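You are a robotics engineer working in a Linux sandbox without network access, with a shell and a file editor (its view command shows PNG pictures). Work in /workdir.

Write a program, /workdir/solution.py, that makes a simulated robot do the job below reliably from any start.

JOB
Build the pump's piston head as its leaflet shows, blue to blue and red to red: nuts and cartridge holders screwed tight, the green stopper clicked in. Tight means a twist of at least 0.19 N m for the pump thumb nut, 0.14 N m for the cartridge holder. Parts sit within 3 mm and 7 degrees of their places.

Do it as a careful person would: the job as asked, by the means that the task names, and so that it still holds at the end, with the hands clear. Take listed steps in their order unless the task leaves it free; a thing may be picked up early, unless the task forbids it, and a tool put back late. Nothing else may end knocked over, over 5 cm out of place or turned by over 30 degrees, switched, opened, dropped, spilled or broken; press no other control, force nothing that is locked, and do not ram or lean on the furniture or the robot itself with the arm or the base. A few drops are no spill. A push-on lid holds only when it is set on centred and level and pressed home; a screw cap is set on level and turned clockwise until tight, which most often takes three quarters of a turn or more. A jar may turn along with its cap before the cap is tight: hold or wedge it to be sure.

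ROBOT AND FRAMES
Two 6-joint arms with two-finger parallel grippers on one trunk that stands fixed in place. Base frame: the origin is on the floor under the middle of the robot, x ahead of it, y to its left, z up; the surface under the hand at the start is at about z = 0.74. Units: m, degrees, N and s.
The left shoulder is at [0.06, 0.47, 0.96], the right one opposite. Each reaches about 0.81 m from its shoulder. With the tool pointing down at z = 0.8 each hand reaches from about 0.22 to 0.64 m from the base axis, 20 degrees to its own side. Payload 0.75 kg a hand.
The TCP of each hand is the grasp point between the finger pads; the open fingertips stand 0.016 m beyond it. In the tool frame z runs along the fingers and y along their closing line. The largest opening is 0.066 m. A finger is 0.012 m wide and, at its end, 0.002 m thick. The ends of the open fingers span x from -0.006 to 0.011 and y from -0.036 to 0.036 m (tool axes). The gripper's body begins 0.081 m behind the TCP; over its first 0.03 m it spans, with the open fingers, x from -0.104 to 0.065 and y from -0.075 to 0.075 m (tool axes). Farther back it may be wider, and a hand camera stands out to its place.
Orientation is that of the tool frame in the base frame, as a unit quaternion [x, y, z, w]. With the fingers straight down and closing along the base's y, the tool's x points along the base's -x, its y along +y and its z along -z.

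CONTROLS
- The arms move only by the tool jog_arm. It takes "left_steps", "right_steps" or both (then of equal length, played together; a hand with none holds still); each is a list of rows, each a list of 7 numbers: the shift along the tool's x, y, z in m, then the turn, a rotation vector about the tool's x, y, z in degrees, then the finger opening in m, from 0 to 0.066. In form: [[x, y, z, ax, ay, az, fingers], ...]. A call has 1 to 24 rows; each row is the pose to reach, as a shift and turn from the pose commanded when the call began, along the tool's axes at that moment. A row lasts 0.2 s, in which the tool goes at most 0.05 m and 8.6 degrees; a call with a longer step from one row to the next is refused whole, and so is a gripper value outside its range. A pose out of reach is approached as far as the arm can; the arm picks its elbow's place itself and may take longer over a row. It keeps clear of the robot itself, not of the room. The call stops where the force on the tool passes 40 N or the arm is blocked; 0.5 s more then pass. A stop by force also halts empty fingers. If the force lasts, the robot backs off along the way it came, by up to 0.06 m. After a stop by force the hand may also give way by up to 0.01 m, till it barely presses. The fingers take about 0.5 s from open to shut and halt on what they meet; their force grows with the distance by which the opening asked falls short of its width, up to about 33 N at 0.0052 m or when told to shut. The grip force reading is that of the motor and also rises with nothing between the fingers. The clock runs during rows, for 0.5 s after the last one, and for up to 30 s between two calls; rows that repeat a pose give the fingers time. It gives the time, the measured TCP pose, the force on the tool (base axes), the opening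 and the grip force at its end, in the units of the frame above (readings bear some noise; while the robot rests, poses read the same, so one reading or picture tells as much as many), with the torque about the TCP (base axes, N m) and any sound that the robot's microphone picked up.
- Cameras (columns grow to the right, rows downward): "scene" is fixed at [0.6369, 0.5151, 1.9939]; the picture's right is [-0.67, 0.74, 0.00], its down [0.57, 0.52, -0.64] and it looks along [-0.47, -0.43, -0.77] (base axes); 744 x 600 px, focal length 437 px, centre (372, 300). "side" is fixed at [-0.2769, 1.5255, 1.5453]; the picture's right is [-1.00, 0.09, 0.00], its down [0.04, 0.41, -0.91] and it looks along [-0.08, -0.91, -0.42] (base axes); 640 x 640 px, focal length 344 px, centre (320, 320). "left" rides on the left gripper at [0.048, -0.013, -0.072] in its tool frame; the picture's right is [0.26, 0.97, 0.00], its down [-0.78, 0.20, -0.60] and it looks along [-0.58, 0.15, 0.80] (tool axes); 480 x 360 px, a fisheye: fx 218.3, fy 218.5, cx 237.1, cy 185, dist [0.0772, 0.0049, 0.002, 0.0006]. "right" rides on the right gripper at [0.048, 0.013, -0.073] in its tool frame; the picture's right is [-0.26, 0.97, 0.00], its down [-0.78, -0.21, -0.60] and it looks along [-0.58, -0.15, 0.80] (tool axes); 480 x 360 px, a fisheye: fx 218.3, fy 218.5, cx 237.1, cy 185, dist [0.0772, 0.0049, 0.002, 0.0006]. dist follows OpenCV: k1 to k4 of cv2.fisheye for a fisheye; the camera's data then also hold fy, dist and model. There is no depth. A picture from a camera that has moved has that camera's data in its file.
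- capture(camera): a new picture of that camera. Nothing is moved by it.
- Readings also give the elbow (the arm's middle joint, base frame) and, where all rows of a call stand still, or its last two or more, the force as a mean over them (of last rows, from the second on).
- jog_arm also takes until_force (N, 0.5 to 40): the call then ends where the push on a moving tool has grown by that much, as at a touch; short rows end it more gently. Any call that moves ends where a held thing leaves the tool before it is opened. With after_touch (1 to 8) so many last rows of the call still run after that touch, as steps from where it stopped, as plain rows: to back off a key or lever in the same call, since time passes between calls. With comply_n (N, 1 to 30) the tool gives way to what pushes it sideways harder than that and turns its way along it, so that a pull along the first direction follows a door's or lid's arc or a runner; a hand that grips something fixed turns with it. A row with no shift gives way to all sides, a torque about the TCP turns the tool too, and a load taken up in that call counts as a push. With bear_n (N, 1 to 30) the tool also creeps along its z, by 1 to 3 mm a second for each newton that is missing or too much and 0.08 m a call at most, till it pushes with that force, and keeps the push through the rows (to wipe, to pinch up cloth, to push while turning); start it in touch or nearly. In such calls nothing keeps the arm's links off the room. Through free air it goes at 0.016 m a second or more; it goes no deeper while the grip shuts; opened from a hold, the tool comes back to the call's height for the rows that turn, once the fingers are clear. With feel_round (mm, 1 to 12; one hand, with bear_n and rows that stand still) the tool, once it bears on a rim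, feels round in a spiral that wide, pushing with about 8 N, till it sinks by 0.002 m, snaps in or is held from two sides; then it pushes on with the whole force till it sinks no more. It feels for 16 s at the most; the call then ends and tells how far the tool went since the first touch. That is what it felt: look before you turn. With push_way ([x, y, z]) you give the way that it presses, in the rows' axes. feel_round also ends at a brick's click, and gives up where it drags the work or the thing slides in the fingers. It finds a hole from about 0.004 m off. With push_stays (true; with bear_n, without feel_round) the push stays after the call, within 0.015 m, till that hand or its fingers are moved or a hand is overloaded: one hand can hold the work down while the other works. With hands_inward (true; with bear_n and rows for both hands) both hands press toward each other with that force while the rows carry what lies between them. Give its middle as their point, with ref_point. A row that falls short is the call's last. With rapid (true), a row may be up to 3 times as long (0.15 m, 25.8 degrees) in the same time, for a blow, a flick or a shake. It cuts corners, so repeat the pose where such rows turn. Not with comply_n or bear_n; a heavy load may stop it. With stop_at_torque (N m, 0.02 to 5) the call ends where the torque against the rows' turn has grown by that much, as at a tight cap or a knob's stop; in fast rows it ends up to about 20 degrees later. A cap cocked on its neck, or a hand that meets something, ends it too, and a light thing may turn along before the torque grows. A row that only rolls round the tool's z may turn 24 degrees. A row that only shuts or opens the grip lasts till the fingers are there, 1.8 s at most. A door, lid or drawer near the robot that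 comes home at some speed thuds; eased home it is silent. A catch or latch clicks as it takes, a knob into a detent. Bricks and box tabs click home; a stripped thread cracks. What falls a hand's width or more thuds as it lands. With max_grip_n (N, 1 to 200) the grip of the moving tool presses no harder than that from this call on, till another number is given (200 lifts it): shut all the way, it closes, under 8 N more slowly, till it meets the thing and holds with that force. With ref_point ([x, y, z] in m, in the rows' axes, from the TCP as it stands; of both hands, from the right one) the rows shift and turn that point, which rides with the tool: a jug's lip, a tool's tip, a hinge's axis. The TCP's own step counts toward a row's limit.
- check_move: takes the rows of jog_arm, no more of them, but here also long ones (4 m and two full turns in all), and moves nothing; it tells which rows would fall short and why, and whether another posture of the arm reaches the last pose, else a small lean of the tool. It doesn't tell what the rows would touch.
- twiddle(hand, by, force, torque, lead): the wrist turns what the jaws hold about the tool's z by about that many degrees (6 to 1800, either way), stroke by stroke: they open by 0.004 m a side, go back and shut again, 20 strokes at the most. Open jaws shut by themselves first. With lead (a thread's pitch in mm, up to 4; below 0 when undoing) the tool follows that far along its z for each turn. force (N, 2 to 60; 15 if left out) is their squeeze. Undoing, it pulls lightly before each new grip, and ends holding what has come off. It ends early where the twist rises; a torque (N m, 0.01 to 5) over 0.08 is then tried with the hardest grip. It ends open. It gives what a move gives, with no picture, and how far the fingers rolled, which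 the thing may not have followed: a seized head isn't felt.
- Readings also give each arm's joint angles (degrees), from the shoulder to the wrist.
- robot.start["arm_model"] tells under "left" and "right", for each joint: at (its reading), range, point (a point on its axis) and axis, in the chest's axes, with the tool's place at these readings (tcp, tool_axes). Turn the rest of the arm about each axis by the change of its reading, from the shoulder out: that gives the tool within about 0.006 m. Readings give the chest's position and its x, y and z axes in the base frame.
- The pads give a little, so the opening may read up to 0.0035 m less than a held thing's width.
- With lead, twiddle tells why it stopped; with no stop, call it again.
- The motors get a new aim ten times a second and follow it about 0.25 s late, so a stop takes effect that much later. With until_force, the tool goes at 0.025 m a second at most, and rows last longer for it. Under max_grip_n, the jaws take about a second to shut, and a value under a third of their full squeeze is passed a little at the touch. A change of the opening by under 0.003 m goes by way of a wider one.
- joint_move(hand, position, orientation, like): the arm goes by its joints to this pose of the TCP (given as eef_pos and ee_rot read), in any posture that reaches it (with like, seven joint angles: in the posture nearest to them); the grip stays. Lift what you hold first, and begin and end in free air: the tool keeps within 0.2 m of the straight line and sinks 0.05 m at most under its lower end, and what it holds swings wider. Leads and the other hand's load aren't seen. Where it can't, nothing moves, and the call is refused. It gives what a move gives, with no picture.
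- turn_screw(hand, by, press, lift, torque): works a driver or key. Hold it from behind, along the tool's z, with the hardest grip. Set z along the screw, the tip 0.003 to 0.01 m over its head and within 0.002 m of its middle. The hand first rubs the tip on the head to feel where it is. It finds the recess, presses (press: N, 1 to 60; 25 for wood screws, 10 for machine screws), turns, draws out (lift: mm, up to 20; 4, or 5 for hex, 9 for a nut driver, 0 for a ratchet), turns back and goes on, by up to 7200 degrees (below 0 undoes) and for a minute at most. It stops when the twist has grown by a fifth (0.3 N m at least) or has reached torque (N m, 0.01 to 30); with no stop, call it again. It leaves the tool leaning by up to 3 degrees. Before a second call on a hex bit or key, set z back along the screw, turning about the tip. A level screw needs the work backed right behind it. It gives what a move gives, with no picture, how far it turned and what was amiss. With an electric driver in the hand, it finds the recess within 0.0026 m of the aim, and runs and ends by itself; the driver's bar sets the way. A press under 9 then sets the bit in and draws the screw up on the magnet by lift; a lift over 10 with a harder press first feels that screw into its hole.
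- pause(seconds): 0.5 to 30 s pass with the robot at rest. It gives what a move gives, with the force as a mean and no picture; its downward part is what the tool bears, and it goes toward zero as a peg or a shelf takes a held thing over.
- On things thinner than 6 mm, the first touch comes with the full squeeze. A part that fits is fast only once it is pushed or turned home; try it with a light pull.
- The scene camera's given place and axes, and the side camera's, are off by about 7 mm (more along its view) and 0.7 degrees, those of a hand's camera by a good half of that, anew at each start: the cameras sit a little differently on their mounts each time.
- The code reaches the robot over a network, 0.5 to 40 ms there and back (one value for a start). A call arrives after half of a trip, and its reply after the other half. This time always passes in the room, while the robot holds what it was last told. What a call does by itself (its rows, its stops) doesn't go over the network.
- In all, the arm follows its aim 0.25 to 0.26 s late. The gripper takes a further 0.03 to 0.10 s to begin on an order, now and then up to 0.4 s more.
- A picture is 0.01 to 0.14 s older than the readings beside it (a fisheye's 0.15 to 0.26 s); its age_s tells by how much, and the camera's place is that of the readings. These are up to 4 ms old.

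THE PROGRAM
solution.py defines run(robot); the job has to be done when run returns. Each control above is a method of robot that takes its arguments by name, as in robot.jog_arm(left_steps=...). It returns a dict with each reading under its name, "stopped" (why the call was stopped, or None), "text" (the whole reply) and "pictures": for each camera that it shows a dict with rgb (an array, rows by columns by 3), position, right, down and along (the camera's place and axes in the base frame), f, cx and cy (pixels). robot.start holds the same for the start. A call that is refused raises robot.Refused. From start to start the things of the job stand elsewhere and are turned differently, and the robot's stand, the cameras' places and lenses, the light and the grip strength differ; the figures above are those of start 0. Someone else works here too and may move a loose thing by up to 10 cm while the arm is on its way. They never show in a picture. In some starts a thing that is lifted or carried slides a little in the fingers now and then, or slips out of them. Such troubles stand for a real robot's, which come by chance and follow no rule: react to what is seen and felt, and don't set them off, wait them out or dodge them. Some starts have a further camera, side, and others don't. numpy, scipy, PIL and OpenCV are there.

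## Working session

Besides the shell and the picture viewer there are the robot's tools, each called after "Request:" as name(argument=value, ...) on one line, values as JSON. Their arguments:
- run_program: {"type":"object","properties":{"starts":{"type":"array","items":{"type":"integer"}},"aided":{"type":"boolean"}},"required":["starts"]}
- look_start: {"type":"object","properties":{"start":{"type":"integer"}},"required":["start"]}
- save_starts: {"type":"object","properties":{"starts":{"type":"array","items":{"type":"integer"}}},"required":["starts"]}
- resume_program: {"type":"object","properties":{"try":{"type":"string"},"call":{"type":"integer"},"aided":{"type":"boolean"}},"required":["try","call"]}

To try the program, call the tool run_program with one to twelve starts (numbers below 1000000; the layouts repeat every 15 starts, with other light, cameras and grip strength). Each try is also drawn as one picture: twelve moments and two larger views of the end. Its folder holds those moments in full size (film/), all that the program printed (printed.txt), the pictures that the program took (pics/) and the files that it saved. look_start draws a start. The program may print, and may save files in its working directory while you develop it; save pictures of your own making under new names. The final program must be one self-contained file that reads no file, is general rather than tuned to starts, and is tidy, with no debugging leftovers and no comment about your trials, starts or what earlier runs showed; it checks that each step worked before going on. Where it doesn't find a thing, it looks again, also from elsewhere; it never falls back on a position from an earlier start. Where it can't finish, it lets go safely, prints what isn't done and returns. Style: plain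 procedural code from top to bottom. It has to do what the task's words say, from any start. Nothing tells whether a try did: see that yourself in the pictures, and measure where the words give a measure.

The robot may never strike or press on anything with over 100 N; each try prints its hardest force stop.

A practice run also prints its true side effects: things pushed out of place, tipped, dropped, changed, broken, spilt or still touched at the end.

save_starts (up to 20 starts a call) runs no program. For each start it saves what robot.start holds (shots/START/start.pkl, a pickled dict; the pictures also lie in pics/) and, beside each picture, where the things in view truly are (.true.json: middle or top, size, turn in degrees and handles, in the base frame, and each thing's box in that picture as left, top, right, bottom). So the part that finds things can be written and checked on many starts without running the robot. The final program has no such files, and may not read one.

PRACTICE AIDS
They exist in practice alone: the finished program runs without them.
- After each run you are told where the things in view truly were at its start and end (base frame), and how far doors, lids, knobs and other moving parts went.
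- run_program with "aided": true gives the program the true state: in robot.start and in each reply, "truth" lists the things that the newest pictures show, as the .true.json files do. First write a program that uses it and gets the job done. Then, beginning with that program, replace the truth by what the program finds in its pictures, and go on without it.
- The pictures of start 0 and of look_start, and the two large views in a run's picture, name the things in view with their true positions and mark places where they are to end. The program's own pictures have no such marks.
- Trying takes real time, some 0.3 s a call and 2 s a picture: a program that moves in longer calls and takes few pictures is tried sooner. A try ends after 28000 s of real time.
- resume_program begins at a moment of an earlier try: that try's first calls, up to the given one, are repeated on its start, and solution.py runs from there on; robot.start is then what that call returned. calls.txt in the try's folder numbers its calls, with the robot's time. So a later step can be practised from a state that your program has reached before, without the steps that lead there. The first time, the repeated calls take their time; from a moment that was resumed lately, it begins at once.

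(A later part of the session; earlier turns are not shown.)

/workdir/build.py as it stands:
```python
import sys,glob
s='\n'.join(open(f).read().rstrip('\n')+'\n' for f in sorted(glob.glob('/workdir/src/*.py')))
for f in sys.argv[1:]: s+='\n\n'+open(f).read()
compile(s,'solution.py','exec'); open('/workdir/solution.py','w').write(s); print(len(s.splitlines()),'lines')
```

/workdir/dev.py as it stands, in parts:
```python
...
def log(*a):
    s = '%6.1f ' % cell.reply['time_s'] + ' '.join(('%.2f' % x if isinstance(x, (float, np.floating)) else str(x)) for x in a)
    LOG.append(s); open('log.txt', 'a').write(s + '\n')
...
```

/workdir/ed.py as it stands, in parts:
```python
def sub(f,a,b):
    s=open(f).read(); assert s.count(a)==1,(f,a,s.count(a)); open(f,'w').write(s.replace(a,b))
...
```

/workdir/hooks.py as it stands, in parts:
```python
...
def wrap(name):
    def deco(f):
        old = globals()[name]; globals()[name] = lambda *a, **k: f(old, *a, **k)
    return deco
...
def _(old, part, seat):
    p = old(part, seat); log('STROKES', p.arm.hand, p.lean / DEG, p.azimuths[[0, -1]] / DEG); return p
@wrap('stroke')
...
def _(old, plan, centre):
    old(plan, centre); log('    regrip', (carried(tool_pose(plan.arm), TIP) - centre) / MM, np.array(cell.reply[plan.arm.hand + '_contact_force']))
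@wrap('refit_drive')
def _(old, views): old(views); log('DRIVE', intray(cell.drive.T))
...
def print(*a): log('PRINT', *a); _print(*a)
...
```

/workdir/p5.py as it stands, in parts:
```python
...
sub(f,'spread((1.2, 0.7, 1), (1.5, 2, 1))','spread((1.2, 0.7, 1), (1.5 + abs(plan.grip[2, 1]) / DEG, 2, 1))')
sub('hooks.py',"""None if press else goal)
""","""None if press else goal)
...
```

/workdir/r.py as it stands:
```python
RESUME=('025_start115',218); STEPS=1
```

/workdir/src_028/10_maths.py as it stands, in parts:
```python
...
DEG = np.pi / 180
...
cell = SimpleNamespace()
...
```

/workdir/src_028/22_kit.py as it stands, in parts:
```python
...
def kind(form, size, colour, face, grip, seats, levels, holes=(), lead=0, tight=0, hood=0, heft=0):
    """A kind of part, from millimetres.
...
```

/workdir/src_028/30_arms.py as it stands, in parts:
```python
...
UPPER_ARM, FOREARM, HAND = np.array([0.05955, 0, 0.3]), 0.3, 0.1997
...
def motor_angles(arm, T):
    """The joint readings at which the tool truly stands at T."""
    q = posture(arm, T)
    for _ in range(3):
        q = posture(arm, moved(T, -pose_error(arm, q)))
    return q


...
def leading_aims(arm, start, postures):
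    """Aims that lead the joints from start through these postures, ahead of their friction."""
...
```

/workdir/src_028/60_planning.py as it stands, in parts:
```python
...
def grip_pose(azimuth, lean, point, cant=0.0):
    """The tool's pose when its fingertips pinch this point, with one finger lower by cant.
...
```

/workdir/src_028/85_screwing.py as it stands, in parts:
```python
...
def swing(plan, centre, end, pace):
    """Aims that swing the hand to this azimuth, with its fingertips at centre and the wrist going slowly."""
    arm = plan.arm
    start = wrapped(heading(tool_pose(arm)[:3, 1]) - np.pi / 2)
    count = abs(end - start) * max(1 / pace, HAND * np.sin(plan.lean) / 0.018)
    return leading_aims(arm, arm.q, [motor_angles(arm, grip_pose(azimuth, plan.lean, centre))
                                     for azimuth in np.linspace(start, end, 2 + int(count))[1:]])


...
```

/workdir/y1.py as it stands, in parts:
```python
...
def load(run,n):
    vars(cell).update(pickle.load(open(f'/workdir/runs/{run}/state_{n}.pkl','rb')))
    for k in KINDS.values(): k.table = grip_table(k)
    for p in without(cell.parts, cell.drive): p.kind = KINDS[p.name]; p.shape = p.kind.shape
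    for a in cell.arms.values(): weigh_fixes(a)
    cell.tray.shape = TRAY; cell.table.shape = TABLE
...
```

```bash
cd /workdir; sed -n 305,400p runs/028_start164/log.txt | cut -c1-200; sed -n 570,640p runs/028_start164/log.txt | cut -c1-170
```

```text
 668.8    press [ -0.86 -63.55 122.81   0.21   0.41] F [-8.2 -8.1  0.2] w 25.0
 669.7    press [ -0.38 -63.28 120.78   0.15   0.49] F [-14.  -13.    2.5] w 24.6
 669.7   WORKED thumb nut calls 2 reached 6.22 of 7.30 q [43. 50. 49. -3. 49.  5.]
 673.8   SEATED thumb nut v63 cam 0.79/566 fits 0.29/0.28 0.85/0.84 0.86/0.85 0.86/0.85 0.86/0.79 [ 0.12 -0.33  5.88 -0.63  0.58  0.  ]
 673.8 STROKES right 50.00 [90.  0.]
 687.0   SEATED thumb nut v64 cam 0.75/441 fits 0.33/0.24 0.33/0.24 0.88/0.66 0.33/0.25 0.88/0.60 [ 0.16 -0.38  6.01  0.08  0.25 -0.  ]
 688.6    glide [-0.83 -0.07 -2.71 -0.36  0.36  0.01] F [1.8 0.5 3. ] w 41.6
 692.1     regrip [-0.1   6.69 11.16] [-10.   -4.3   3.6]
 696.8    stroke quick 0.19 False tw 0.17 off [ 7.41 -0.97 10.97] turned 90 F [-10.4 -16.7   4. ] w 22.7
 701.4     regrip [-0.07  3.6   8.37] [-15.3  -8.5   3.5]
 706.1    stroke quick 0.19 False tw 0.26 off [ 4.99 -0.56  8.22] turned 90 F [-15.1 -20.6   4.1] w 23.0
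 711.0     regrip [ 0.01  4.83 11.03] [-10.9  -5.6   4.5]
 715.4    stroke quick 0.19 False tw 0.26 off [ 6.18 -0.69 10.53] turned 90 F [-11.5 -17.4   4.6] w 23.0
 719.8     regrip [-0.02  5.48 10.46] [-5.3 -1.9  5.1]
 723.4    stroke quick 0.19 False tw 0.24 off [ 6.93 -0.8  10.19] turned 91 F [-14.1 -18.7   4.9] w 23.0
 728.2     regrip [ 0.44  6.34 11.39] [-7.3 -5.1  5.2]
 733.0    stroke quick 0.19 False tw 0.21 off [ 6.86 -0.78 11.17] turned 90 F [ -9.7 -15.7   4.7] w 23.0
 737.8     regrip [ 0.23  6.31 10.82] [-3.  -2.8  6.8]
 741.4    stroke quick 0.19 False tw 0.20 off [ 7.51 -0.87 10.7 ] turned 91 F [ -8.6 -14.6   3.5] w 23.0
 746.2     regrip [ 0.28  5.93 10.14] [-1.1 -0.5  6.5]
 750.2    stroke quick 0.19 False tw 0.20 off [ 7.24 -0.91  9.99] turned 90 F [ -7.5 -14.2   3.9] w 23.0
 755.0     regrip [0.22 4.81 9.52] [-3.2 -2.   5.3]
 758.6    stroke quick 0.19 False tw 0.19 off [ 6.26 -0.61  9.3 ] turned 90 F [-10.9 -16.4   3.6] w 23.0
 763.4     regrip [ 0.44  7.7  11.54] [-5.8 -3.2  7.5]
 768.6    stroke quick 0.19 False tw 0.19 off [ 8.63 -0.8  11.37] turned 90 F [-11.9 -17.6   5. ] w 23.0
 775.9   SEATED thumb nut v65 cam 0.74/410 fits 0.28/0.20 0.85/0.65 0.37/0.28 0.34/0.25 0.47/0.23 [ 0.17 -0.49  3.84  0.11  0.25  0.  ]
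 777.5    glide [ 0.53 -0.13 -1.32 -0.07 -0.05 -0.14] F [3.6 2.7 3.2] w 42.2
 780.5     regrip [ 0.43  6.62 11.63] [-10.4  -3.8   3.7]
 785.3    stroke quick 0.19 False tw 0.19 off [ 7.65 -1.09 11.08] turned 91 F [ -9.8 -16.1   2.9] w 22.7
 792.6   SEATED thumb nut v66 cam 0.74/408 fits 0.32/0.23 0.86/0.65 0.33/0.25 0.49/0.24 [ 0.12 -0.4   3.49  0.08  0.09  0.  ]
 794.3    glide [ 0.03 -0.84  0.86  0.1   0.11 -0.31] F [2.7 2.8 4.4] w 41.9
 797.7     regrip [ 0.41  4.9  10.47] [-19.3  -8.3   2.3]
 802.5    stroke quick 0.19 False tw 0.20 off [ 6.51 -0.89  9.88] turned 91 F [-13.9 -19.1   3.5] w 22.7
 807.4     regrip [ 0.53  6.85 13.01] [-17.1  -9.4   4.3]
 812.5    stroke quick 0.19 False tw 0.16 off [ 7.86 -0.98 12.3 ] turned 90 F [ -9.8 -15.8   4.2] w 23.0
 819.8   SEATED thumb nut v67 cam 0.76/411 fits 0.31/0.22 0.85/0.62 0.34/0.25 0.48/0.23 [ 0.15 -0.44  2.91  0.12  0.26  0.  ]
 821.5    glide [-1.49  1.31 -1.16 -0.11  0.3   0.03] F [0.5 0.3 1.7] w 42.2
 822.6    steer [ 0.73  0.09  0.49 -0.5  -0.42 -0.12] F [-7.4 -7.2  0.5] w 42.2
 825.5 PRINT Looking again, as the right hand doesn't hold the thumb nut.
 871.4 DRIVE [0. 0. 0. 0. 0. 0.]
 871.4   GUIDE thumb nut 6 0.82 0.80 [  0.18 -63.14 116.84   0.2    0.31]
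 871.4 STOCK missing [] stopper 0.51 [-192 -244    0    0    0]; inlet cartridge 0.61 [-167 -141    0    0    0]; outlet cartridge 0.62 [  51 -332    0    0    0]; cartridge holder 0.64 [-114 -311    
 871.4 STROKES right 50.00 [90.  0.]
 886.5   SEATED thumb nut v68 cam 0.76/400 fits 0.28/0.20 0.83/0.62 0.33/0.26 0.46/0.23 [ 0.09 -0.43  2.95  0.13  0.4  -0.  ]
 888.5    glide [ 1.45 -1.36  1.57  0.4  -0.13 -0.5 ] F [3.7 3.  2.2] w 41.6
 889.4    steer [ 1.14 -1.13 -0.72  0.4   0.3  -0.59] F [-7.2 -6.1  1.6] w 41.6
 892.4 PRINT Looking again, as the right hand doesn't hold the thumb nut.
 938.8 DRIVE [0. 0. 0. 0. 0. 0.]
 938.8   GUIDE thumb nut 6 0.81 0.79 [  0.25 -63.13 116.75   0.31   0.09]
 938.8 STOCK missing [] stopper 0.48 [-191 -244    0    0    0]; inlet cartridge 0.59 [-167 -141    0    0    0]; outlet cartridge 0.61 [  51 -332    0    0    0]; cartridge holder 0.61 [-114 -312    
 938.8 STROKES right 50.00 [90.  0.]
 954.4   SEATED thumb nut v69 cam 0.77/409 fits 0.36/0.25 0.86/0.62 0.38/0.28 0.50/0.25 [ 0.06 -0.45  3.03  0.18  0.22  0.  ]
 956.3    glide [ 0.62  0.34  0.26  0.31  0.11 -0.27] F [2.5 2.8 2.7] w 42.2
 959.2     regrip [-0.45  6.41 10.66] [-0.6  0.   5.4]
 964.0    stroke quick 0.19 False tw 0.21 off [ 6.74 -0.7  11.25] turned 90 F [-10.  -16.4   3.7] w 23.0
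 968.9     regrip [ 0.21  5.03 11.92] [-9.  -4.3  4.7]
 973.2    stroke quick 0.19 False tw 0.22 off [ 6.97 -0.95 11.7 ] turned 90 F [ -9.2 -14.1   4.7] w 23.0
 978.1     regrip [ 0.14  4.83 13.18] [5.3 2.1 7.7]
 981.6    stroke quick 0.19 False tw 0.23 off [ 6.97 -0.78 13.32] turned 90 F [-10.4 -15.1   4.8] w 23.0
 986.5     regrip [ 0.71  4.56 11.93] [ 6.2  2.  10.3]
 990.0    stroke quick 0.19 False tw 0.22 off [ 6.83 -0.96 12.39] turned 90 F [ -8.3 -13.5   4.6] w 23.0
 994.4     regrip [ 0.32  5.18 10.32] [0.7 0.1 5.3]
 998.0    stroke quick 0.19 False tw 0.24 off [ 7.14 -1.01 10.34] turned 90 F [ -5.9 -12.5   2.2] w 23.0
1002.8     regrip [ 0.58  4.95 11.39] [6.1 2.7 7.3]
1006.4    stroke quick 0.19 False tw 0.21 off [ 7.64 -1.23 11.78] turned 91 F [ -6.8 -13.6   3.3] w 23.0
1012.4   SEATED thumb nut v70 cam 0.75/400 fits 0.87/0.63 0.87/0.63 0.32/0.23 0.47/0.23 [ 0.13 -0.54  1.5   0.16  0.07  0.  ]
1014.3    glide [ 0.74 -0.75  0.24  0.11  0.2  -0.4 ] F [2.5 2.  3.6] w 42.2
1017.2     regrip [0.98 4.44 9.11] [-9.1 -4.9  5.2]
1022.1    stroke quick 0.19 False tw 0.19 off [ 6.57 -0.99  9.08] turned 90 F [ -9.9 -17.3   3.9] w 22.7
1026.9     regrip [ 0.84  6.28 11.93] [-1.1  0.   7.6]
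1030.5    stroke quick 0.19 False tw 0.20 off [ 8.27 -1.24 12.07] turned 91 F [ -5.8 -13.5   4.7] w 23.0
1036.5   SEATED thumb nut v71 cam 0.75/407 fits 0.87/0.65 0.32/0.24 0.46/0.22 [ 0.11 -0.5   0.97  0.21  0.23  0.  ]
1038.4    glide [ 0.63 -0.57 -1.01  0.07  0.39 -0.31] F [3.  2.  3.2] w 42.2
1041.9     regrip [0.9  5.26 9.96] [-1.2  0.7  6.7]
1045.8    stroke quick 0.19 False tw 0.16 off [ 7.65 -0.96  9.84] turned 91 F [ -9.9 -15.    3.9] w 22.7
1052.5   SEATED thumb nut v72 cam 0.75/399 fits 0.87/0.70 0.34/0.26 0.45/0.22 [ 0.12 -0.52  0.72  0.3   0.29  0.  ]
1054.4    glide [ 0.31  0.67  0.4   0.21  0.23 -0.34] F [4.  1.9 3.5] w 41.9
1057.3     regrip [1.   5.08 9.72] [-9.1 -5.4  4.4]
1062.1    stroke quick 0.19 False tw 0.23 off [ 7.09 -1.15  9.57] turned 90 F [ -5.7 -12.1   3.1] w 22.7
1066.4     regrip [0.87 3.83 9.55] [-3.2 -1.   5.2]
1070.0    stroke quick 0.19 False tw 0.24 off [ 6.67 -1.    9.56] turned 90 F [ -8.3 -14.6   3.3] w 23.0
1074.8     regrip [1.05 2.18 8.33] [-16.6  -7.4   2.6]
1074.8    TEXT 615 jog_arm stopped in row 12 (right hand): the torque grew by the amount asked; the commanded pose is now the measured one
1079.6    guess [  4.99 -62.42 127.42  40.9   16.41] F [1.7 4.4 3.8] w 23.4
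1079.6    stroke quick 0.19 True tw -0.35 off [4.99 0.61 8.2 ] turned 68 F [1.7 4.4 3.8] w 23.4
1084.0     regrip [0.96 5.69 7.7 ] [-3.3 -1.1  4.5]
1084.0    TEXT 617 jog_arm stopped in row 13 (right hand): the torque grew by the amount asked; the commanded pose is now the measured one
1089.0    guess [  2.87 -60.94 126.94  21.26  38.68] F [-1.6  0.9 -3.3] w 23.4
1089.0    stroke slow 0.29 True tw -0.31 off [2.86 2.07 7.71] turned 28 F [-1.6  0.9 -3.3] w 23.4
1090.3    guess [  1.68 -61.03 126.37  20.88  38.66] F [-8.1 -5.5  0. ] w 38.4
1094.7   SEATED thumb nut v73 cam 0.71/433 fits 0.83/0.65 0.38/0.29 0.49/0.24 [ 0.16 -0.52  0.17  0.26  0.1   0.  ]
1094.7 STATE 622
1094.7 FIT inlet cartridge 0.03
1094.7 TAKE inlet cartridge left cost 1.99 direct True from [-166.79 -140.78   -0.34   -0.01    0.01] lean 30 cant 0 q [-60.  55.  60.  -0.  35.   0.] to [ 0. 25.]
1106.0   see v74 cam 0.72/275 fits 0.77/0.77 0.77/0.77 moved [-0.53  0.32  0.2   0.   -0.04  0.01]
1107.9    glide [ 3.11  0.56  2.67 -0.21  0.13  0.21] F [ 1.9 -3.2  3.2] w 25.9
1396.4    press [ -0.54 -25.93 118.88  -1.2   -0.1 ] F [4.  3.5 3.5] w 25.0
1396.4   WORKED cartridge holder calls 1 reached 3.12 of 3.70 q [44. 50. 51.  0. 37. -2.]
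1400.5   SEATED cartridge holder v106 cam 0.74/255 fits 0.45/0.40 0.82/0.76 0.66/0.64 0.84/0.71 [-0.2  -0.29  4.9   0.4  -0.89  0.  ]
1400.5 STROKES left 30.00 [-20. -70.]
1415.7   SEATED cartridge holder v107 cam 0.68/303 fits 0.35/0.34 0.72/0.71 0.73/0.71 0.74/0.66 [-0.37  0.31  4.69 -0.16 -0.65  0.  ]
1417.4    glide [ 0.31 -0.25  0.56 -0.33 -0.21  0.11] F [ 4.5 -3.9  2.7] w 42.2
1419.6     regrip [ 0.5  -0.46  2.77] [-13.8  16.8   0. ]
1421.7    stroke quick 0.14 False tw 0.17 off [ 0.52 -0.09  2.42] turned 50 F [-15.7  12.4   0.6] w 25.0
1424.3     regrip [-0.71  0.13  4.69] [-13.6  15.2  -0.5]
1426.4    stroke quick 0.14 False tw 0.18 off [0.21 0.77 3.77] turned 50 F [-16.5  12.4   0.3] w 25.0
1429.0     regrip [ 0.1  -0.12  4.39] [-14.5  14.3  -0.5]
1431.1    stroke quick 0.14 False tw 0.15 off [0.19 0.08 3.89] turned 50 F [-15.7  12.3   1. ] w 25.0
1433.7     regrip [ 0.66 -0.58  4.3 ] [-9.6 11.1  0.3]
1435.8    stroke quick 0.14 False tw 0.14 off [ 0.75 -0.37  3.78] turned 50 F [-15.8  11.9   0.3] w 25.0
1438.3     regrip [ 0.29 -0.2   4.5 ] [-15.1  16.1   0.2]
1440.5    stroke quick 0.14 False tw 0.15 off [ 0.31 -0.08  4.06] turned 50 F [-18.3  14.9  -0.4] w 25.0
1443.0     regrip [-0.19 -0.19  4.01] [-13.4  14.6  -0.3]
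1445.2    stroke quick 0.14 False tw 0.20 off [0.4  0.38 3.75] turned 50 F [-18.1  13.7   0.1] w 25.0
1447.7     regrip [-0.15 -0.27  4.14] [-14.6  15.7  -0.2]
1449.9    stroke quick 0.14 False tw 0.14 off [0.47 0.29 3.81] turned 50 F [-17.5  12.9  -0.2] w 25.0
1452.4     regrip [-0.88 -0.08  5.61] [-8.9  9.9  0.4]
1454.6    stroke quick 0.14 False tw 0.19 off [0.42 0.84 5.08] turned 50 F [-17.8  13.6  -0.8] w 25.0
1457.1     regrip [ 0.01 -0.27  3.88] [-12.8  13.9  -0.4]
1459.3    stroke quick 0.14 False tw 0.17 off [0.72 0.04 3.33] turned 50 F [-19.   14.1   0.3] w 25.0
1461.8     regrip [-0.18 -0.19  2.41] [-4.1  4.2  2.5]
1464.0    stroke quick 0.14 False tw 0.20 off [0.56 0.4  2.15] turned 50 F [-17.5  13.4   0.3] w 25.0
1466.5     regrip [ 0.67 -0.63  5.64] [-6.1  6.4  0.7]
1468.7    stroke quick 0.14 False tw 0.16 off [ 0.87 -0.46  5.21] turned 50 F [-12.7  10.6  -0.1] w 25.0
1471.2     regrip [ 0.44 -0.49  5.14] [-10.2  11.6   0.6]
1473.4    stroke quick 0.14 False tw 0.16 off [ 0.86 -0.39  4.41] turned 50 F [-18.7  14.1  -0.3] w 25.0
1475.9     regrip [ 0.1  -0.29  3.89] [-12.9  14.6   0.5]
1478.0    stroke quick 0.14 False tw 0.17 off [ 0.65 -0.11  3.57] turned 50 F [-17.3  13.4  -1.1] w 25.0
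1480.6     regrip [ 0.22 -0.43  3.27] [-15.2  16.1  -1.1]
1482.8    stroke quick 0.14 False tw 0.17 off [0.64 0.15 2.73] turned 50 F [-14.7  11.   -0.6] w 25.0
1485.3     regrip [-0.54 -0.23  3.79] [-13.6  14.2  -0.1]
1487.4    stroke quick 0.14 False tw 0.11 off [0.43 0.53 3.07] turned 50 F [-17.   13.7  -0.3] w 25.0
1490.0     regrip [ 1.24 -0.91  5.59] [-14.4  15.   -0.8]
1492.1    stroke quick 0.14 False tw 0.13 off [ 1.08 -1.14  5.16] turned 50 F [-15.8  12.    0.4] w 25.0
1494.7     regrip [-1.11  0.19  4.21] [-8.9  9.7 -0.3]
1496.8    stroke quick 0.14 False tw 0.20 off [0.37 1.49 3.67] turned 49 F [-16.9  13.5  -0.6] w 25.0
1499.4     regrip [-0.15 -0.45  4.38] [-12.8  13.9  -1.1]
1501.5    stroke quick 0.14 False tw 0.14 off [0.63 0.24 4.05] turned 50 F [-10.4   9.3   0.2] w 25.0
1504.1     regrip [-1.26 -0.1   4.44] [-11.2  12.    0.5]
1506.2    stroke quick 0.14 False tw 0.16 off [0.26 0.84 3.9 ] turned 50 F [-17.   14.3   0.1] w 25.0
1508.8     regrip [-1.2  -0.26  4.41] [-12.3  14.2  -0.3]
1510.9    stroke quick 0.14 False tw 0.18 off [0.17 1.21 3.96] turned 50 F [-18.5  14.    0.4] w 25.0
1513.4     regrip [-0.29 -0.26  4.15] [-13.4  14.7   0.1]
1515.6    stroke quick 0.14 False tw 0.22 off [0.3  0.54 3.71] turned 49 F [-14.8  11.3   0.2] w 25.0
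1518.1     regrip [-0.12 -0.78  5.05] [-14.4  15.5   0.3]
1518.1    TEXT 869 jog_arm stopped in row 3 (left hand): the torque grew by the amount asked; the commanded pose is now the measured one
1519.4    guess [  2.31 -26.38 139.63  23.06 -17.29] F [ 4.1 -3.2  1.2] w 25.0
1519.4    stroke quick 0.14 True tw -0.21 off [ 2.32 -1.37  4.16] turned 17 F [ 4.1 -3.2  1.2] w 25.0
1521.9     regrip [-1.77  0.02 -3.49] [-12.2  13.4  -0.7]
1521.9    TEXT 871 jog_arm stopped in row 4 (left hand): the torque grew by the amount asked; the commanded pose is now the measured one
1523.4    guess [ -1.28 -24.79 131.6   25.2  -12.21] F [1.7 0.6 0. ] w 25.0
1523.4    stroke slow 0.24 True tw -0.23 off [-1.28  0.2  -3.86] turned 6 F [1.7 0.6 0. ] w 25.0
1524.7    guess [ -2.96 -24.7  132.6   25.06 -11.79] F [-11.4  10.4  -1.5] w 37.8
1528.2   SEATED cartridge holder v108 cam 0.67/320 fits 0.67/0.65 0.36/0.36 0.33/0.29 0.57/0.48 [-0.26  0.46  0.34 -0.14 -0.6   0.  ]
1528.2 STATE 876
1528.2 FIT stopper 0.00
1528.2 TAKE stopper left cost 3.33 direct True from [-191.34 -244.27    0.02    0.     -0.06] lean 50 cant 0 q [-67.  63.  47.  16.  21. -20.] to [0. 0.]
1532.3   see v109 cam 0.88/299 fits 0.74/0.74 0.74/0.74 moved [-1.35 -0.52  0.19 -0.03 -0.36  0.02]
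1534.2    glide [-2.54 -1.02  0.45 -0.1  -0.04 -0.03] F [ 1.6 -2.5  3. ] w 28.8
1535.2    steer [ 0.   -1.4   3.18 -0.4  -0.94  0.11] F [ 1.2 -3.5  3.3] w 28.8
1536.1    steer [-0.16 -0.4   0.14  0.23 -1.32 -0.24] F [ 1.2 -3.1  2.3] w 28.8
1537.5    gripped 28 N [-0.42 -0.35 -0.74  0.19 -1.22 -0.24] F [ 1.4 -4.5  3.3] w 13.4
1542.4   hold v110 cam 0.75/219 fits 0.72/0.67 0.72/0.67 0.72/0.67 moved [ 1.67 -0.64 -0.24 -0.63 -2.18  0.61] camjump [-1.62  0.85 -0.18] at [ -2.69  -0.23 134.5   -2.35
1544.1    glide [-3.42  0.38 -4.64  0.22  0.42  0.2 ] F [-11.7   5.8   0.4] w 13.4
1545.5    glide [-3.62  2.1  -2.42  0.65  0.33 -0.19] F [-2.   0.5 -5.3] w 13.4
1545.5   hold v111 cam 0.66/263 fits 0.75/0.71 0.75/0.71 0.75/0.72 moved [ 0.05 -0.17 -0.   -0.13 -0.01 -0.05] camjump [-0.41  0.23 -0.41] at [ -4.24   2.75 120.82   0.33
1546.6    steer [ 0.51 -0.63  3.03 -0.42 -0.76 -0.06] F [ 2.5 -1.7  3. ] w 13.4
```

```bash
cd /workdir; cat > y2.py <<'EOF'
import re,glob,sys,numpy as np
np.set_printoptions(precision=1,suppress=True)
rows=[]
for R in sys.argv[1:]:
  for f in sorted(glob.glob(f'runs/{R}_start*/log.txt')):
    n=int(re.search(r'start(\d+)',f)[1]); cur=None; name=None
    for l in open(f):
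        if ' FIT ' in l or 'STROKES' in l or ' END ' in l:
            if cur and cur['off']:
                o=np.array(cur['off']); rows.append((o[:,2].mean(),'%s %d L%d %s %s n%d dur%.0f offxy %.1f offz %.1f w %.1f'%(R,n,n%15,name,cur['p'],len(o),float(l.split()[0])-cur['t'],np.hypot(o[:,0],o[:,1]).mean(),o[:,2].mean(),np.mean(cur['w']))))
            cur=None
        if ' FIT ' in l: name=l.split()[3][:3]+l.split()[-1][0]
        if 'STROKES' in l: cur=dict(p=' '.join(l.split()[2:]),t=float(l.split()[0]),off=[],w=[])
        if 'stroke quick' in l and cur and 'False' in l:
            cur['off'].append([float(x) for x in re.search(r'off \[(.*?)\]',l)[1].split()]); cur['w'].append(float(l.split()[-1]))
rows.sort(reverse=True)
for r in rows[:22]+rows[-6:]: print(r[1])
print(len(rows),np.percentile([r[0] for r in rows],[10,50,90]))
EOF
python3 y2.py 022 023 024 028
```

```text
028 164 L14 nut- right 50.00 [90. 0.] n11 dur156 offxy 7.2 offz 11.0 w 22.9
028 164 L14 nut- right 50.00 [90. 0.] n12 dur198 offxy 7.1 offz 10.5 w 22.9
024 100 L10 hol0 left 45.00 [ 10. -90.] n10 dur126 offxy 5.6 offz 8.4 w 24.8
024 99 L9 hol0 right 45.00 [110. -20.] n8 dur134 offxy 2.4 offz 7.4 w 24.9
024 99 L9 hol- right 20.00 [110. -30.] n7 dur84 offxy 1.5 offz 6.8 w 24.9
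024 96 L6 hol0 right 40.00 [ 80. -10.] n12 dur136 offxy 1.8 offz 6.7 w 25.0
024 103 L13 hol0 right 45.00 [ 90. -10.] n10 dur125 offxy 2.4 offz 6.5 w 24.8
028 163 L13 hol0 right 45.00 [ 90. -10.] n10 dur129 offxy 2.8 offz 6.4 w 25.0
028 155 L5 hol0 left 50.00 [ 10. -90.] n10 dur140 offxy 3.3 offz 6.2 w 25.1
024 104 L14 nut- right 50.00 [90. 0.] n24 dur262 offxy 3.1 offz 6.2 w 23.4
028 157 L7 hol- right 30.00 [100. -10.] n9 dur102 offxy 1.7 offz 5.8 w 24.9
024 79 L4 hol- right 35.00 [100. -10.] n10 dur142 offxy 2.8 offz 5.8 w 24.9
028 152 L2 hol0 left 30.00 [ 30. -100.] n8 dur102 offxy 3.0 offz 5.6 w 24.9
024 95 L5 hol0 left 50.00 [ 10. -90.] n11 dur145 offxy 2.5 offz 5.3 w 25.0
028 150 L0 hol- right 35.00 [100. -10.] n9 dur117 offxy 3.5 offz 5.2 w 25.1
028 155 L5 hol- right 40.00 [90. 0.] n11 dur134 offxy 2.9 offz 5.0 w 25.1
024 90 L0 hol- right 35.00 [100. -10.] n9 dur111 offxy 3.0 offz 5.0 w 25.0
028 156 L6 hol0 right 40.00 [ 80. -10.] n12 dur125 offxy 1.0 offz 4.9 w 24.9
024 103 L13 hol- right 30.00 [ 90. -10.] n10 dur101 offxy 0.9 offz 4.9 w 24.8
028 159 L9 hol0 right 45.00 [110. -20.] n8 dur143 offxy 1.9 offz 4.9 w 24.8
028 152 L2 nut- left 45.00 [ 10. -90.] n23 dur254 offxy 3.9 offz 4.9 w 23.7
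028 152 L2 hol- left 30.00 [ 10. -80.] n11 dur105 offxy 2.7 offz 4.8 w 24.9
023 80 L5 hol- right 40.00 [90. 0.] n12 dur125 offxy 2.5 offz -1.8 w 25.2
022 64 L4 nut0 left 25.00 [ 20. -110.] n16 dur148 offxy 0.6 offz -1.8 w 23.1
023 80 L5 nut- right 45.00 [100. -20.] n18 dur224 offxy 1.2 offz -1.9 w 24.1
022 70 L10 nut- right 45.00 [100. -20.] n14 dur188 offxy 2.7 offz -2.1 w 23.6
022 70 L10 hol0 left 45.00 [ 10. -90.] n13 dur158 offxy 1.8 offz -2.1 w 24.7
023 85 L10 nut- right 45.00 [100. -20.] n18 dur228 offxy 1.2 offz -2.9 w 24.2
181 [-1.   1.6  4.9]
```

```bash
cd /workdir; for r in 022 023 024 028; do python3 y2.py $r | (head -3; tail -1); python3 y2.py $r | tail -1; done; diff src_023/85_screwing.py src/85_screwing.py; diff src_023/30_arms.py src/30_arms.py; diff src_023/60_planning.py src/60_planning.py; cat src/22_kit.py
```

```text
022 63 L3 nut- right 45.00 [90. 0.] n24 dur242 offxy 1.6 offz 3.2 w 23.0
022 74 L14 nut- right 50.00 [90. 0.] n24 dur250 offxy 2.3 offz 3.1 w 23.0
022 70 L10 hol- right 40.00 [90. 0.] n12 dur116 offxy 1.5 offz 3.1 w 24.7
41 [-1.2  0.9  2.9]
023 83 L8 hol- right 30.00 [100. -10.] n9 dur100 offxy 3.4 offz 4.8 w 24.9
023 75 L0 nut- right 25.00 [110. -20.] n16 dur159 offxy 2.4 offz 4.8 w 23.3
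023 83 L8 nut- right 30.00 [110. -30.] n16 dur180 offxy 1.2 offz 3.4 w 23.4
44 [-1.3  0.6  2.7]
024 100 L10 hol0 left 45.00 [ 10. -90.] n10 dur126 offxy 5.6 offz 8.4 w 24.8
024 99 L9 hol0 right 45.00 [110. -20.] n8 dur134 offxy 2.4 offz 7.4 w 24.9
024 99 L9 hol- right 20.00 [110. -30.] n7 dur84 offxy 1.5 offz 6.8 w 24.9
48 [-0.3  2.7  6.3]
028 164 L14 nut- right 50.00 [90. 0.] n11 dur156 offxy 7.2 offz 11.0 w 22.9
028 164 L14 nut- right 50.00 [90. 0.] n12 dur198 offxy 7.1 offz 10.5 w 22.9
028 163 L13 hol0 right 45.00 [ 90. -10.] n10 dur129 offxy 2.8 offz 6.4 w 25.0
48 [0.4 2.6 5.7]
62a63
>         bias = 0.0
64,66c65,68
<             rise = max(gap - count * advance, 0) * UP
<             if stroke(plan, home + rise, 16 * DEG, kind.tight) and any(
<                     stroke(plan, home + rise, 2.5 * DEG, kind.tight + margin) for margin in (0.1, 0.06, 0.02)):
---
>             rise = max(gap - count * advance, 0)
>             centre = home + (rise - bias) * UP
>             if stroke(plan, centre, 16 * DEG, kind.tight) and any(
>                     stroke(plan, centre, 2.5 * DEG, kind.tight + margin) for margin in (0.1, 0.06, 0.02)):
69c71,72
<             if length((carried(tool_pose(arm), TIP) - carried(last, TIP))[:2]) > 5 * MM:
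---
>             miss = carried(tool_pose(arm), TIP) - carried(last, TIP) - rise * UP
>             if length(miss[:2]) > 5 * MM:
70a74
>             bias = np.clip(bias + 0.4 * miss[2], -4 * MM, 4 * MM)
129c129
<     sag = np.array([0, 0.19 * load, 0.36, 0, 0.1, 0]) * DEG * (1.35 if holds_block(arm) else 1)
---
>     sag = np.array([0, 0.19 * load, 0.36, 0, 0.1, 0]) * DEG * (1 + arm.load.kind.heft if arm.load else 1)
188c188
< def glide(arm, goal, pace=0.02, free=True):
---
> def glide(arm, goal, pace):
194c194
<     follow(arm, [posture(arm, moved(start, share * step)) for share in shares], free)
---
>     follow(arm, [posture(arm, moved(start, share * step)) for share in shares])
129c129
<     Leaning fingertips reach a little past the point, so that a round part is not squeezed out.
---
>     Leaning fingertips pinch nearer their lower corner, so that a round part is not squeezed out ahead of them.
132c132
<     return pose(point - axes @ TIP + 3.5 * MM * axes[:, 2] * (1, 1, 0), axes)
---
>     return pose(point - axes @ TIP + rot_z(azimuth) @ (3.5 * np.sin(lean), 0, 2 * abs(np.sin(lean))) * MM, axes)
157,158c157,160
<     room = gaps(placed_balls(tools[usable], balls), obstacles(part)) / (1 + length(balls[:, :3] - TIP) / 0.07)
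<     crowding = np.exp(-np.maximum(room, -2 * MM) / (1.3 * MM)).sum(1)
---
>     room = np.minimum(gaps(placed_balls(tools[usable], balls), obstacles(part)),
>                       gaps(placed_balls(tools[usable], hand_balls(part.kind.grip_width)), [cell.tray]))
>     room /= 1 + length(balls[:, :3] - TIP) / 0.07
>     crowding = np.exp(-np.maximum(room, -2 * MM) / (1.3 * MM)) @ np.minimum(0.4 + balls[:, 3] / (2 * MM), 5)
202a205
>     Grips like one that has already been tried are shunned.
204a208,209
>     for tried in cell.tried:
>         taking += 3 * np.exp(-(((part.T @ part.kind.table - tried) / (1, 0.6, 1, 0.03)) ** 2).sum((-1, -2)))
241,242c246,248
<         for lean, costs in zip(leans, stance_costs(arm, tools, part.kind.grip_width + 0.013, 0.01, part)):
<             ends = np.flatnonzero(np.diff(np.r_[False, costs < 3, False])).reshape(-1, 2)
---
>         table = stance_costs(arm, tools, part.kind.grip_width + 0.013, 0.01, part)
>         for (lean, costs), limit in itertools.product(zip(leans, table), (3, 5, 12)):
>             ends = np.flatnonzero(np.diff(np.r_[False, costs < limit, False])).reshape(-1, 2)
244c250
<                                       merit=min(azimuths[last - 1] - azimuths[first], np.pi) - lean)
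---
>                                       merit=min(azimuths[last - 1] - azimuths[first], np.pi) - lean - limit / 5)

# ---------------------------------------------------------------- the kit

# The tray's frame stands on its floor under the middle of the drive block; y points to the blue side.
TRAY_FLOOR, TABLE_TOP = 0.746, 0.740
TRAY_LOW, TRAY_HIGH = np.array([-210, -349.5]) * MM, np.array([108.7, 349.5]) * MM
TRAY_COLOUR = (0.44, 0.58, 0.52)
STANDS = [(-80.6, -49.3, 234.4, 315.6, 0, 17.5), (-78.5, -51.3, -243.3, -166.3, 0, 11.2),
          (-75.2, -54.4, -300.1, -279.4, 0, 9.1)]
FIXTURES = shape(filling=STANDS + [(-52, 52, -92, 92, 0, 130)])
TRAY = shape(
    boxes=STANDS, outline=[(-210, 108.7, -349.5, 349.5, -6, 2.4)],
    filling=[(-210, 108.7, -349.5, 349.5, -6, 0), (-210, -205, -349.5, 349.5, -6, 2.4),
             (104, 108.7, -349.5, 349.5, -6, 2.4), (-210, 108.7, -349.5, -345, -6, 2.4),
             (-210, 108.7, 345, 349.5, -6, 2.4)],
    rings=[((-64.9, -229.8, 11.2), 6.2, 2), ((-64.9, -179.8, 11.2), 6.2, 2), ((-64.8, -289.7, 9.1), 3.1, 2)],
    lines=[((-189, -60, 0.3), (-189, 60, 0.3))] + [((-206, y, 0.3), (-189, y, 0.3)) for y in (-60, 60)])
DRIVE = shape(boxes=[(-25.1, 25.1, -78, 78, 12, 49.4)], outline=[(-51.3, 51.3, -91.8, 91.8, 0, 15)],
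              filling=[(-52, 52, -92, 92, 0, 13)], lathes=[(0, y, [(2.85, 49.4), (2.85, 124), (1, 127)]) for y in (-63, 63)],
              rings=mirrored(((0, 25, 49.4), 7.9, 2), ((-41.1, 25, 15), 7.8, 2)))
# The label and the stands, which are as pale as steel.
PALE_SPOTS = shape(filling=[(-210, -185, -65, 65, 0, 20)] + [(*stand[:5], 40) for stand in STANDS])
TABLE = shape(filling=[(-2000, 2000, -2000, 2000, -200, -6)])
PISTON_STANDS = np.array([(-65, 250), (-65, 300)]) * MM
LEAFLET = shape(filling=[(0, 20, -210, 210, -10, 297)],
                lines=[((0, -210, z), (0, 210, z)) for z in (0, 297)] + [((0, y, 0), (0, y, 297)) for y in (-210, 210)])
TRUNK = SimpleNamespace(T=np.eye(4), shape=shape(filling=[(-200, 186, -650, 650, 700, 840)]))

PISTON = turned([(7.9, 0), (7.9, 25.5), (4, 25.5), (4, 66), (2.5, 68)], [(7.9, 0), (7.9, 25.5), (3.2, 67.5)])
NUT = turned([(8, 0), (8, 4.9), (12.7, 4.9), (12.7, 16.7)], [(12.7, 4.9), (12.7, 16.7), (3, 16.7)])
CARTRIDGE = turned([(5.9, 0), (5.9, 27.5), (3, 27.5), (3, 31.5)], [(5.7, 0.7), (5.9, 27.5), (3, 31.5)])
HOLDER = turned([(12.9, 0), (12.9, 37.1)], [(12.9, 0.4), (12.9, 37.1), (11.6, 38), (1.7, 37.9)])
STOPPER = turned([(2.8, 0), (3.3, 7.4), (4.7, 7.4), (4.7, 38), (7.3, 38), (7.3, 58.4)],
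                 [(2.8, 0), (4.7, 7.4), (7.3, 38), (7.3, 58.4), (5.8, 59.7)])
HOUSING = shape(boxes=[(-25.1, 25.1, -78, 78, 0, 29.7)],
                rings=mirrored(((0, 25, 29.7), 4.1, 2), ((0, 63, 29.7), 3.1, 2)))
HEAD = shape(boxes=[(-25.1, 25.1, -78, 78, 0, 33.5)], lathes=[(0, y, [(8, 33.5), (8, 41.5)]) for y in (-25, 25)],
             rings=[((0, 0, 33.5), 2.9, 2)] + mirrored(((0, 63, 33.5), 2.9, 2), ((0, 25, 41.2), 5.8, 2),
                                                      ((-18.5, 25, 33.5), 3.9, 2), ((-25.1, 25, 17.6), 6.3, 0)))


# Colours as ranges of hue in degrees, saturation and value, with the table's grey as white.
BRASS, ORANGE = ((31, 62), (0.33, 1), (0.4, 2)), ((13, 31), (0.38, 1), (0.5, 2))
TAN, TEAL = ((27, 52), (0.18, 0.55), (0.5, 2)), ((176, 198), (0.36, 1), (0.25, 2))
BLUE, RED = ((208, 240), (0.33, 1), (0.2, 2)), ((-14, 13), (0.3, 1), (0.2, 2))
GREEN, BLACK = ((110, 140), (0.36, 1), (0.2, 2)), ((175, 480), (0, 0.3), (0, 0.6))
WHITE, STEEL = ((0, 360), (0, 0.18), (1.02, 3)), ((0, 360), (0, 0.18), (0.52, 3))


def kind(form, size, colour, face, grip, seats, levels, holes=(), lead=0, tight=0, hood=0, heft=0):
    """A kind of part, from millimetres.

    size: width, height and, of a block, length; face: the height at which its colour shows best;
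    grip: height and width where the fingertips hold it; seats: y of its places on the drive block;
    levels: the height of its foot where it meets its guide, where it may be let go and when it is home;
    holes: y of the dark holes by which a pale part is told from the table;
    lead: the pitch of its thread; tight: the twist in N m at which that is tight;
    hood: how far it passes loosely over another part before it meets its guide;
    heft: the share that its weight adds to an arm's sag.
    """
    width, height, long = np.array([*size, 0][:3]) * MM
    entry_z, release_z, seat_z = np.array(levels) * MM
    return SimpleNamespace(shape=form, radius=width / 2, height=height, long=long, colour=colour, face=face * MM,
                           grip_height=grip[0] * MM, grip_width=grip[1] * MM, seats=np.array(seats) * MM,
                           seat_z=seat_z, entry=entry_z - seat_z, release=release_z - seat_z,
                           holes=np.array(holes) * MM, lead=lead * MM, tight=tight, hood=hood * MM, heft=heft)


# In the leaflet's order.
KINDS = {
    "piston": kind(PISTON, (16, 68), STEEL, 25, (50, 8), (25, -25), (49.4, 28, 28), heft=0.05),
    "guide bush": kind(collar(12, 12), (24, 12), BRASS, 12, (6, 24), (25, -25), (96, 78, 53.7), heft=0.04),
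    "wash seal": kind(collar(10, 9), (20, 9), BLACK, 9, (4.5, 20), (25, -25), (96, 80, 65.7)),
    "wash housing": kind(HOUSING, (50, 30, 156), WHITE, 30, (15, 50), (0,), (127, 49.4, 49.4),
                         holes=(-63, -25, 25, 63), heft=0.3),
    "piston seal": kind(collar(10, 9), (20, 9), ORANGE, 9, (4.5, 20), (25, -25), (96, 85, 79.4)),
    "pump head": kind(HEAD, (50, 42, 156), TAN, 33, (18, 50), (0,), (127, 80, 80), heft=0.37),
    "thumb nut": kind(NUT, (26, 17), TEAL, 15, (9, 26), (63, -63), (127, 119.7, 114), lead=1, tight=0.19),
    "inlet cartridge": kind(CARTRIDGE, (12, 32), BLUE, 12, (21, 12), (25,), (122, 104, 104)),
    "outlet cartridge": kind(CARTRIDGE, (12, 32), RED, 12, (21, 12), (-25,), (122, 104, 104)),
    "cartridge holder": kind(HOLDER, (26, 38), STEEL, 38, (24, 26), (25, -25), (122, 118.3, 114),
                             holes=(0,), lead=1.5, tight=0.14, hood=14, heft=0.13),
    "stopper": kind(STOPPER, (15, 60), GREEN, 49, (48, 15), (0,), (114, 106, 106)),
}


def seat_pose(name, y):
    return cell.drive.T @ pose((0, y, KINDS[name].seat_z))


def plan_grid(low, high, pitch):
    """Places (x, y) of a map with x down its rows."""
    return np.dstack(np.meshgrid(*(np.arange(a, b, pitch) for a, b in zip(low, high)), indexing="ij"))


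def on_tray(places):
    return ((places > TRAY_LOW) & (places < TRAY_HIGH)).all(-1)


def stand_heights(places):
    """The height of the stand at or close to each place; zero where there is none."""
    return np.max([top * MM * (np.abs(places / MM - ((x0 + x1) / 2, (y0 + y1) / 2))
                               < ((x1 - x0) / 2 + 5, (y1 - y0) / 2 + 15)).all(-1) for x0, x1, y0, y1, _, top in STANDS], 0)


def floor_points(places, height=0.0):
    """Points at this height over the tray's floor or the table, for places (x, y) in the tray's frame."""
    levels = height + np.where(on_tray(places), 0, TABLE_TOP - TRAY_FLOOR)
    return carried(cell.tray.T, np.concatenate([places, levels[..., None]], -1))
```

```bash
cd /workdir; grep -n "STATE\| FIT " runs/028_start164/log.txt | sed -n 20,30p; cat ed.py; python3 - <<'EOF'
from ed import *
sub('src/30_arms.py',"""    sag = np.array([0, 0.19 * load, 0.36, 0, 0.1, 0]) * DEG * (1 + arm.load.kind.heft if arm.load else 1)
""","""    heft = arm.load.kind.heft if arm.load and not arm.load.fitted else 0
    sag = np.array([0, 0.19 * load, 0.36, 0, 0.1, 0]) * DEG * (1 + heft)
""")
sub('src/85_screwing.py',"""    return leading_aims(arm, arm.q, [motor_angles(arm, grip_pose(azimuth, plan.lean, centre))
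                                     for azimuth in np.linspace(start, end, 2 + int(count))[1:]])
""","""    shares = np.r_[1:count, count - 0.45, count - 0.15, count] / count
    return leading_aims(arm, arm.q, [motor_angles(arm, grip_pose(start + share * (end - start), plan.lean, centre))
                                     for share in shares])
""")
sub('src/85_screwing.py',"count = abs(end - start) * max(1 / pace, HAND * np.sin(plan.lean) / 0.018)","count = 1 + int(abs(end - start) * max(1 / pace, HAND * np.sin(plan.lean) / 0.018))")
EOF
grep -n "^ *4[0-9][0-9] " runs/028_start164/calls.txt | sed -n 1,30p | cut -c1-120
```

```text
154: 289.0 FIT pump head 0.00
219: 402.2 STATE 291
220: 402.2 FIT thumb nut 0.06
279: 577.5 STATE 357
280: 577.5 FIT thumb nut -0.06
396:1094.7 STATE 622
397:1094.7 FIT inlet cartridge 0.03
417:1129.2 STATE 647
418:1129.2 FIT outlet cartridge -0.03
434:1156.7 STATE 667
435:1156.7 FIT cartridge holder 0.03
def sub(f,a,b):
    s=open(f).read(); assert s.count(a)==1,(f,a,s.count(a)); open(f,'w').write(s.replace(a,b))
def cut(f,a,b,new):
    s=open(f).read(); i=s.index(a); j=s.index(b,i) if b else len(s); open(f,'w').write(s[:i]+new+s[j:])
400:400 637.7 s jog_arm
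401:401 637.7 s capture
402:402 639.3 s jog_arm
403:403 639.3 s capture
404:404 641.3 s jog_arm
405:405 641.3 s capture
406:406 643.3 s jog_arm
407:407 643.4 s capture
408:408 645.2 s jog_arm
409:409 645.3 s capture
410:410 646.9 s jog_arm
411:411 646.9 s capture
412:412 648.7 s jog_arm
413:413 648.7 s capture
414:414 650.5 s jog_arm
415:415 650.5 s capture
416:416 658.0 s jog_arm
417:417 658.1 s capture
418:418 659.7 s jog_arm
419:419 660.6 s jog_arm
420:420 662.0 s jog_arm
421:421 663.1 s jog_arm
422:422 666.0 s jog_arm
423:423 666.1 s capture
424:424 667.7 s jog_arm
425:425 667.8 s capture
426:426 668.8 s jog_arm
427:427 669.7 s jog_arm
428:428 670.5 s jog_arm
429:429 672.6 s jog_arm
```

```bash
cd /workdir; python3 - <<'EOF'
from ed import *
sub('hooks.py',"np.array(cell.reply[plan.arm.hand + '_contact_force']))\n@wrap('refit_drive')","np.array(cell.reply[plan.arm.hand + '_contact_force']), 'dq', (plan.arm.q - motor_angles(plan.arm, grip_pose(plan.azimuths[0], plan.lean, centre))) / DEG, 'q-aim', (plan.arm.q - plan.arm.aim) / DEG, 'way', plan.arm.way)\n@wrap('refit_drive')")
sub('hooks.py',"p.azimuths[[0, -1]] / DEG); return p","p.azimuths[[0, -1]] / DEG, 'lags', p.arm.lags[:, 1:3].ravel() / DEG); return p")
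EOF
echo "RESUME=('028_start164',357); STEPS=1" > r.py; python3 build.py dev.py hooks.py r.py
```

```text
1939 lines
```

Request:
resume_program(try="028_start164", call=357)

```text
start 164: the program ran to its end; ended at 942 s after 133 calls; force stops 0; side effects: none; picture: runs/029_start164/film.png
truly, at the start (base frame, m): pump piston middle [0.49, 0.35, 0.78], turned -90.0 degrees; guide bush middle [0.412, 0.447, 0.746], turned 44.0 degrees; wash seal middle [0.442, 0.275, 0.75], turned 141.0 degrees; piston seal middle [0.454, 0.047, 0.75], turned -119.0 degrees; pump piston middle [0.49, 0.3, 0.78], turned -90.0 degrees; guide bush middle [0.362, 0.223, 0.752], turned -153.0 degrees; piston seal middle [0.466, -0.07, 0.75], turned 2.0 degrees; wash housing middle [0.59, 0.275, 0.761], turned -90.0 degrees; pump head middle [0.58, -0.146, 0.767], turned 52.0 degrees; inlet check cartridge middle [0.388, -0.091, 0.762], turned 176.0 degrees; outlet check cartridge middle [0.606, -0.282, 0.762], turned -72.0 degrees; pump thumb nut middle [0.401, 0.178, 0.754], turned -173.0 degrees; cartridge holder middle [0.441, -0.262, 0.765], turned 147.0 degrees; pump thumb nut middle [0.333, -0.028, 0.75], turned -120.0 degrees; cartridge holder middle [0.33, -0.079, 0.759], turned 50.0 degrees; purge stopper middle [0.363, -0.195, 0.776], turned 49.0 degrees
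truly, at the end (base frame, m): pump piston middle [0.556, 0.026, 0.808], turned -161.0 degrees; guide bush middle [0.556, 0.076, 0.806], turned -93.0 degrees; pump piston middle [0.556, 0.076, 0.808], turned -101.0 degrees; wash housing middle [0.556, 0.051, 0.811], turned -90.0 degrees; pump head middle [0.556, 0.051, 0.847], turned -90.0 degrees; outlet check cartridge middle [0.607, -0.281, 0.762], turned -72.0 degrees; pump thumb nut middle [0.556, 0.114, 0.868], turned 162.0 degrees; cartridge holder middle [0.442, -0.261, 0.765], turned 147.0 degrees; pump thumb nut middle [0.556, -0.012, 0.868], turned -51.0 degrees; cartridge holder middle [0.33, -0.079, 0.759], turned 50.0 degrees; purge stopper middle [0.364, -0.194, 0.776], turned 49.0 degrees
Looking again, as the thumb nut is not where it was expected.
The piston head is built.
```

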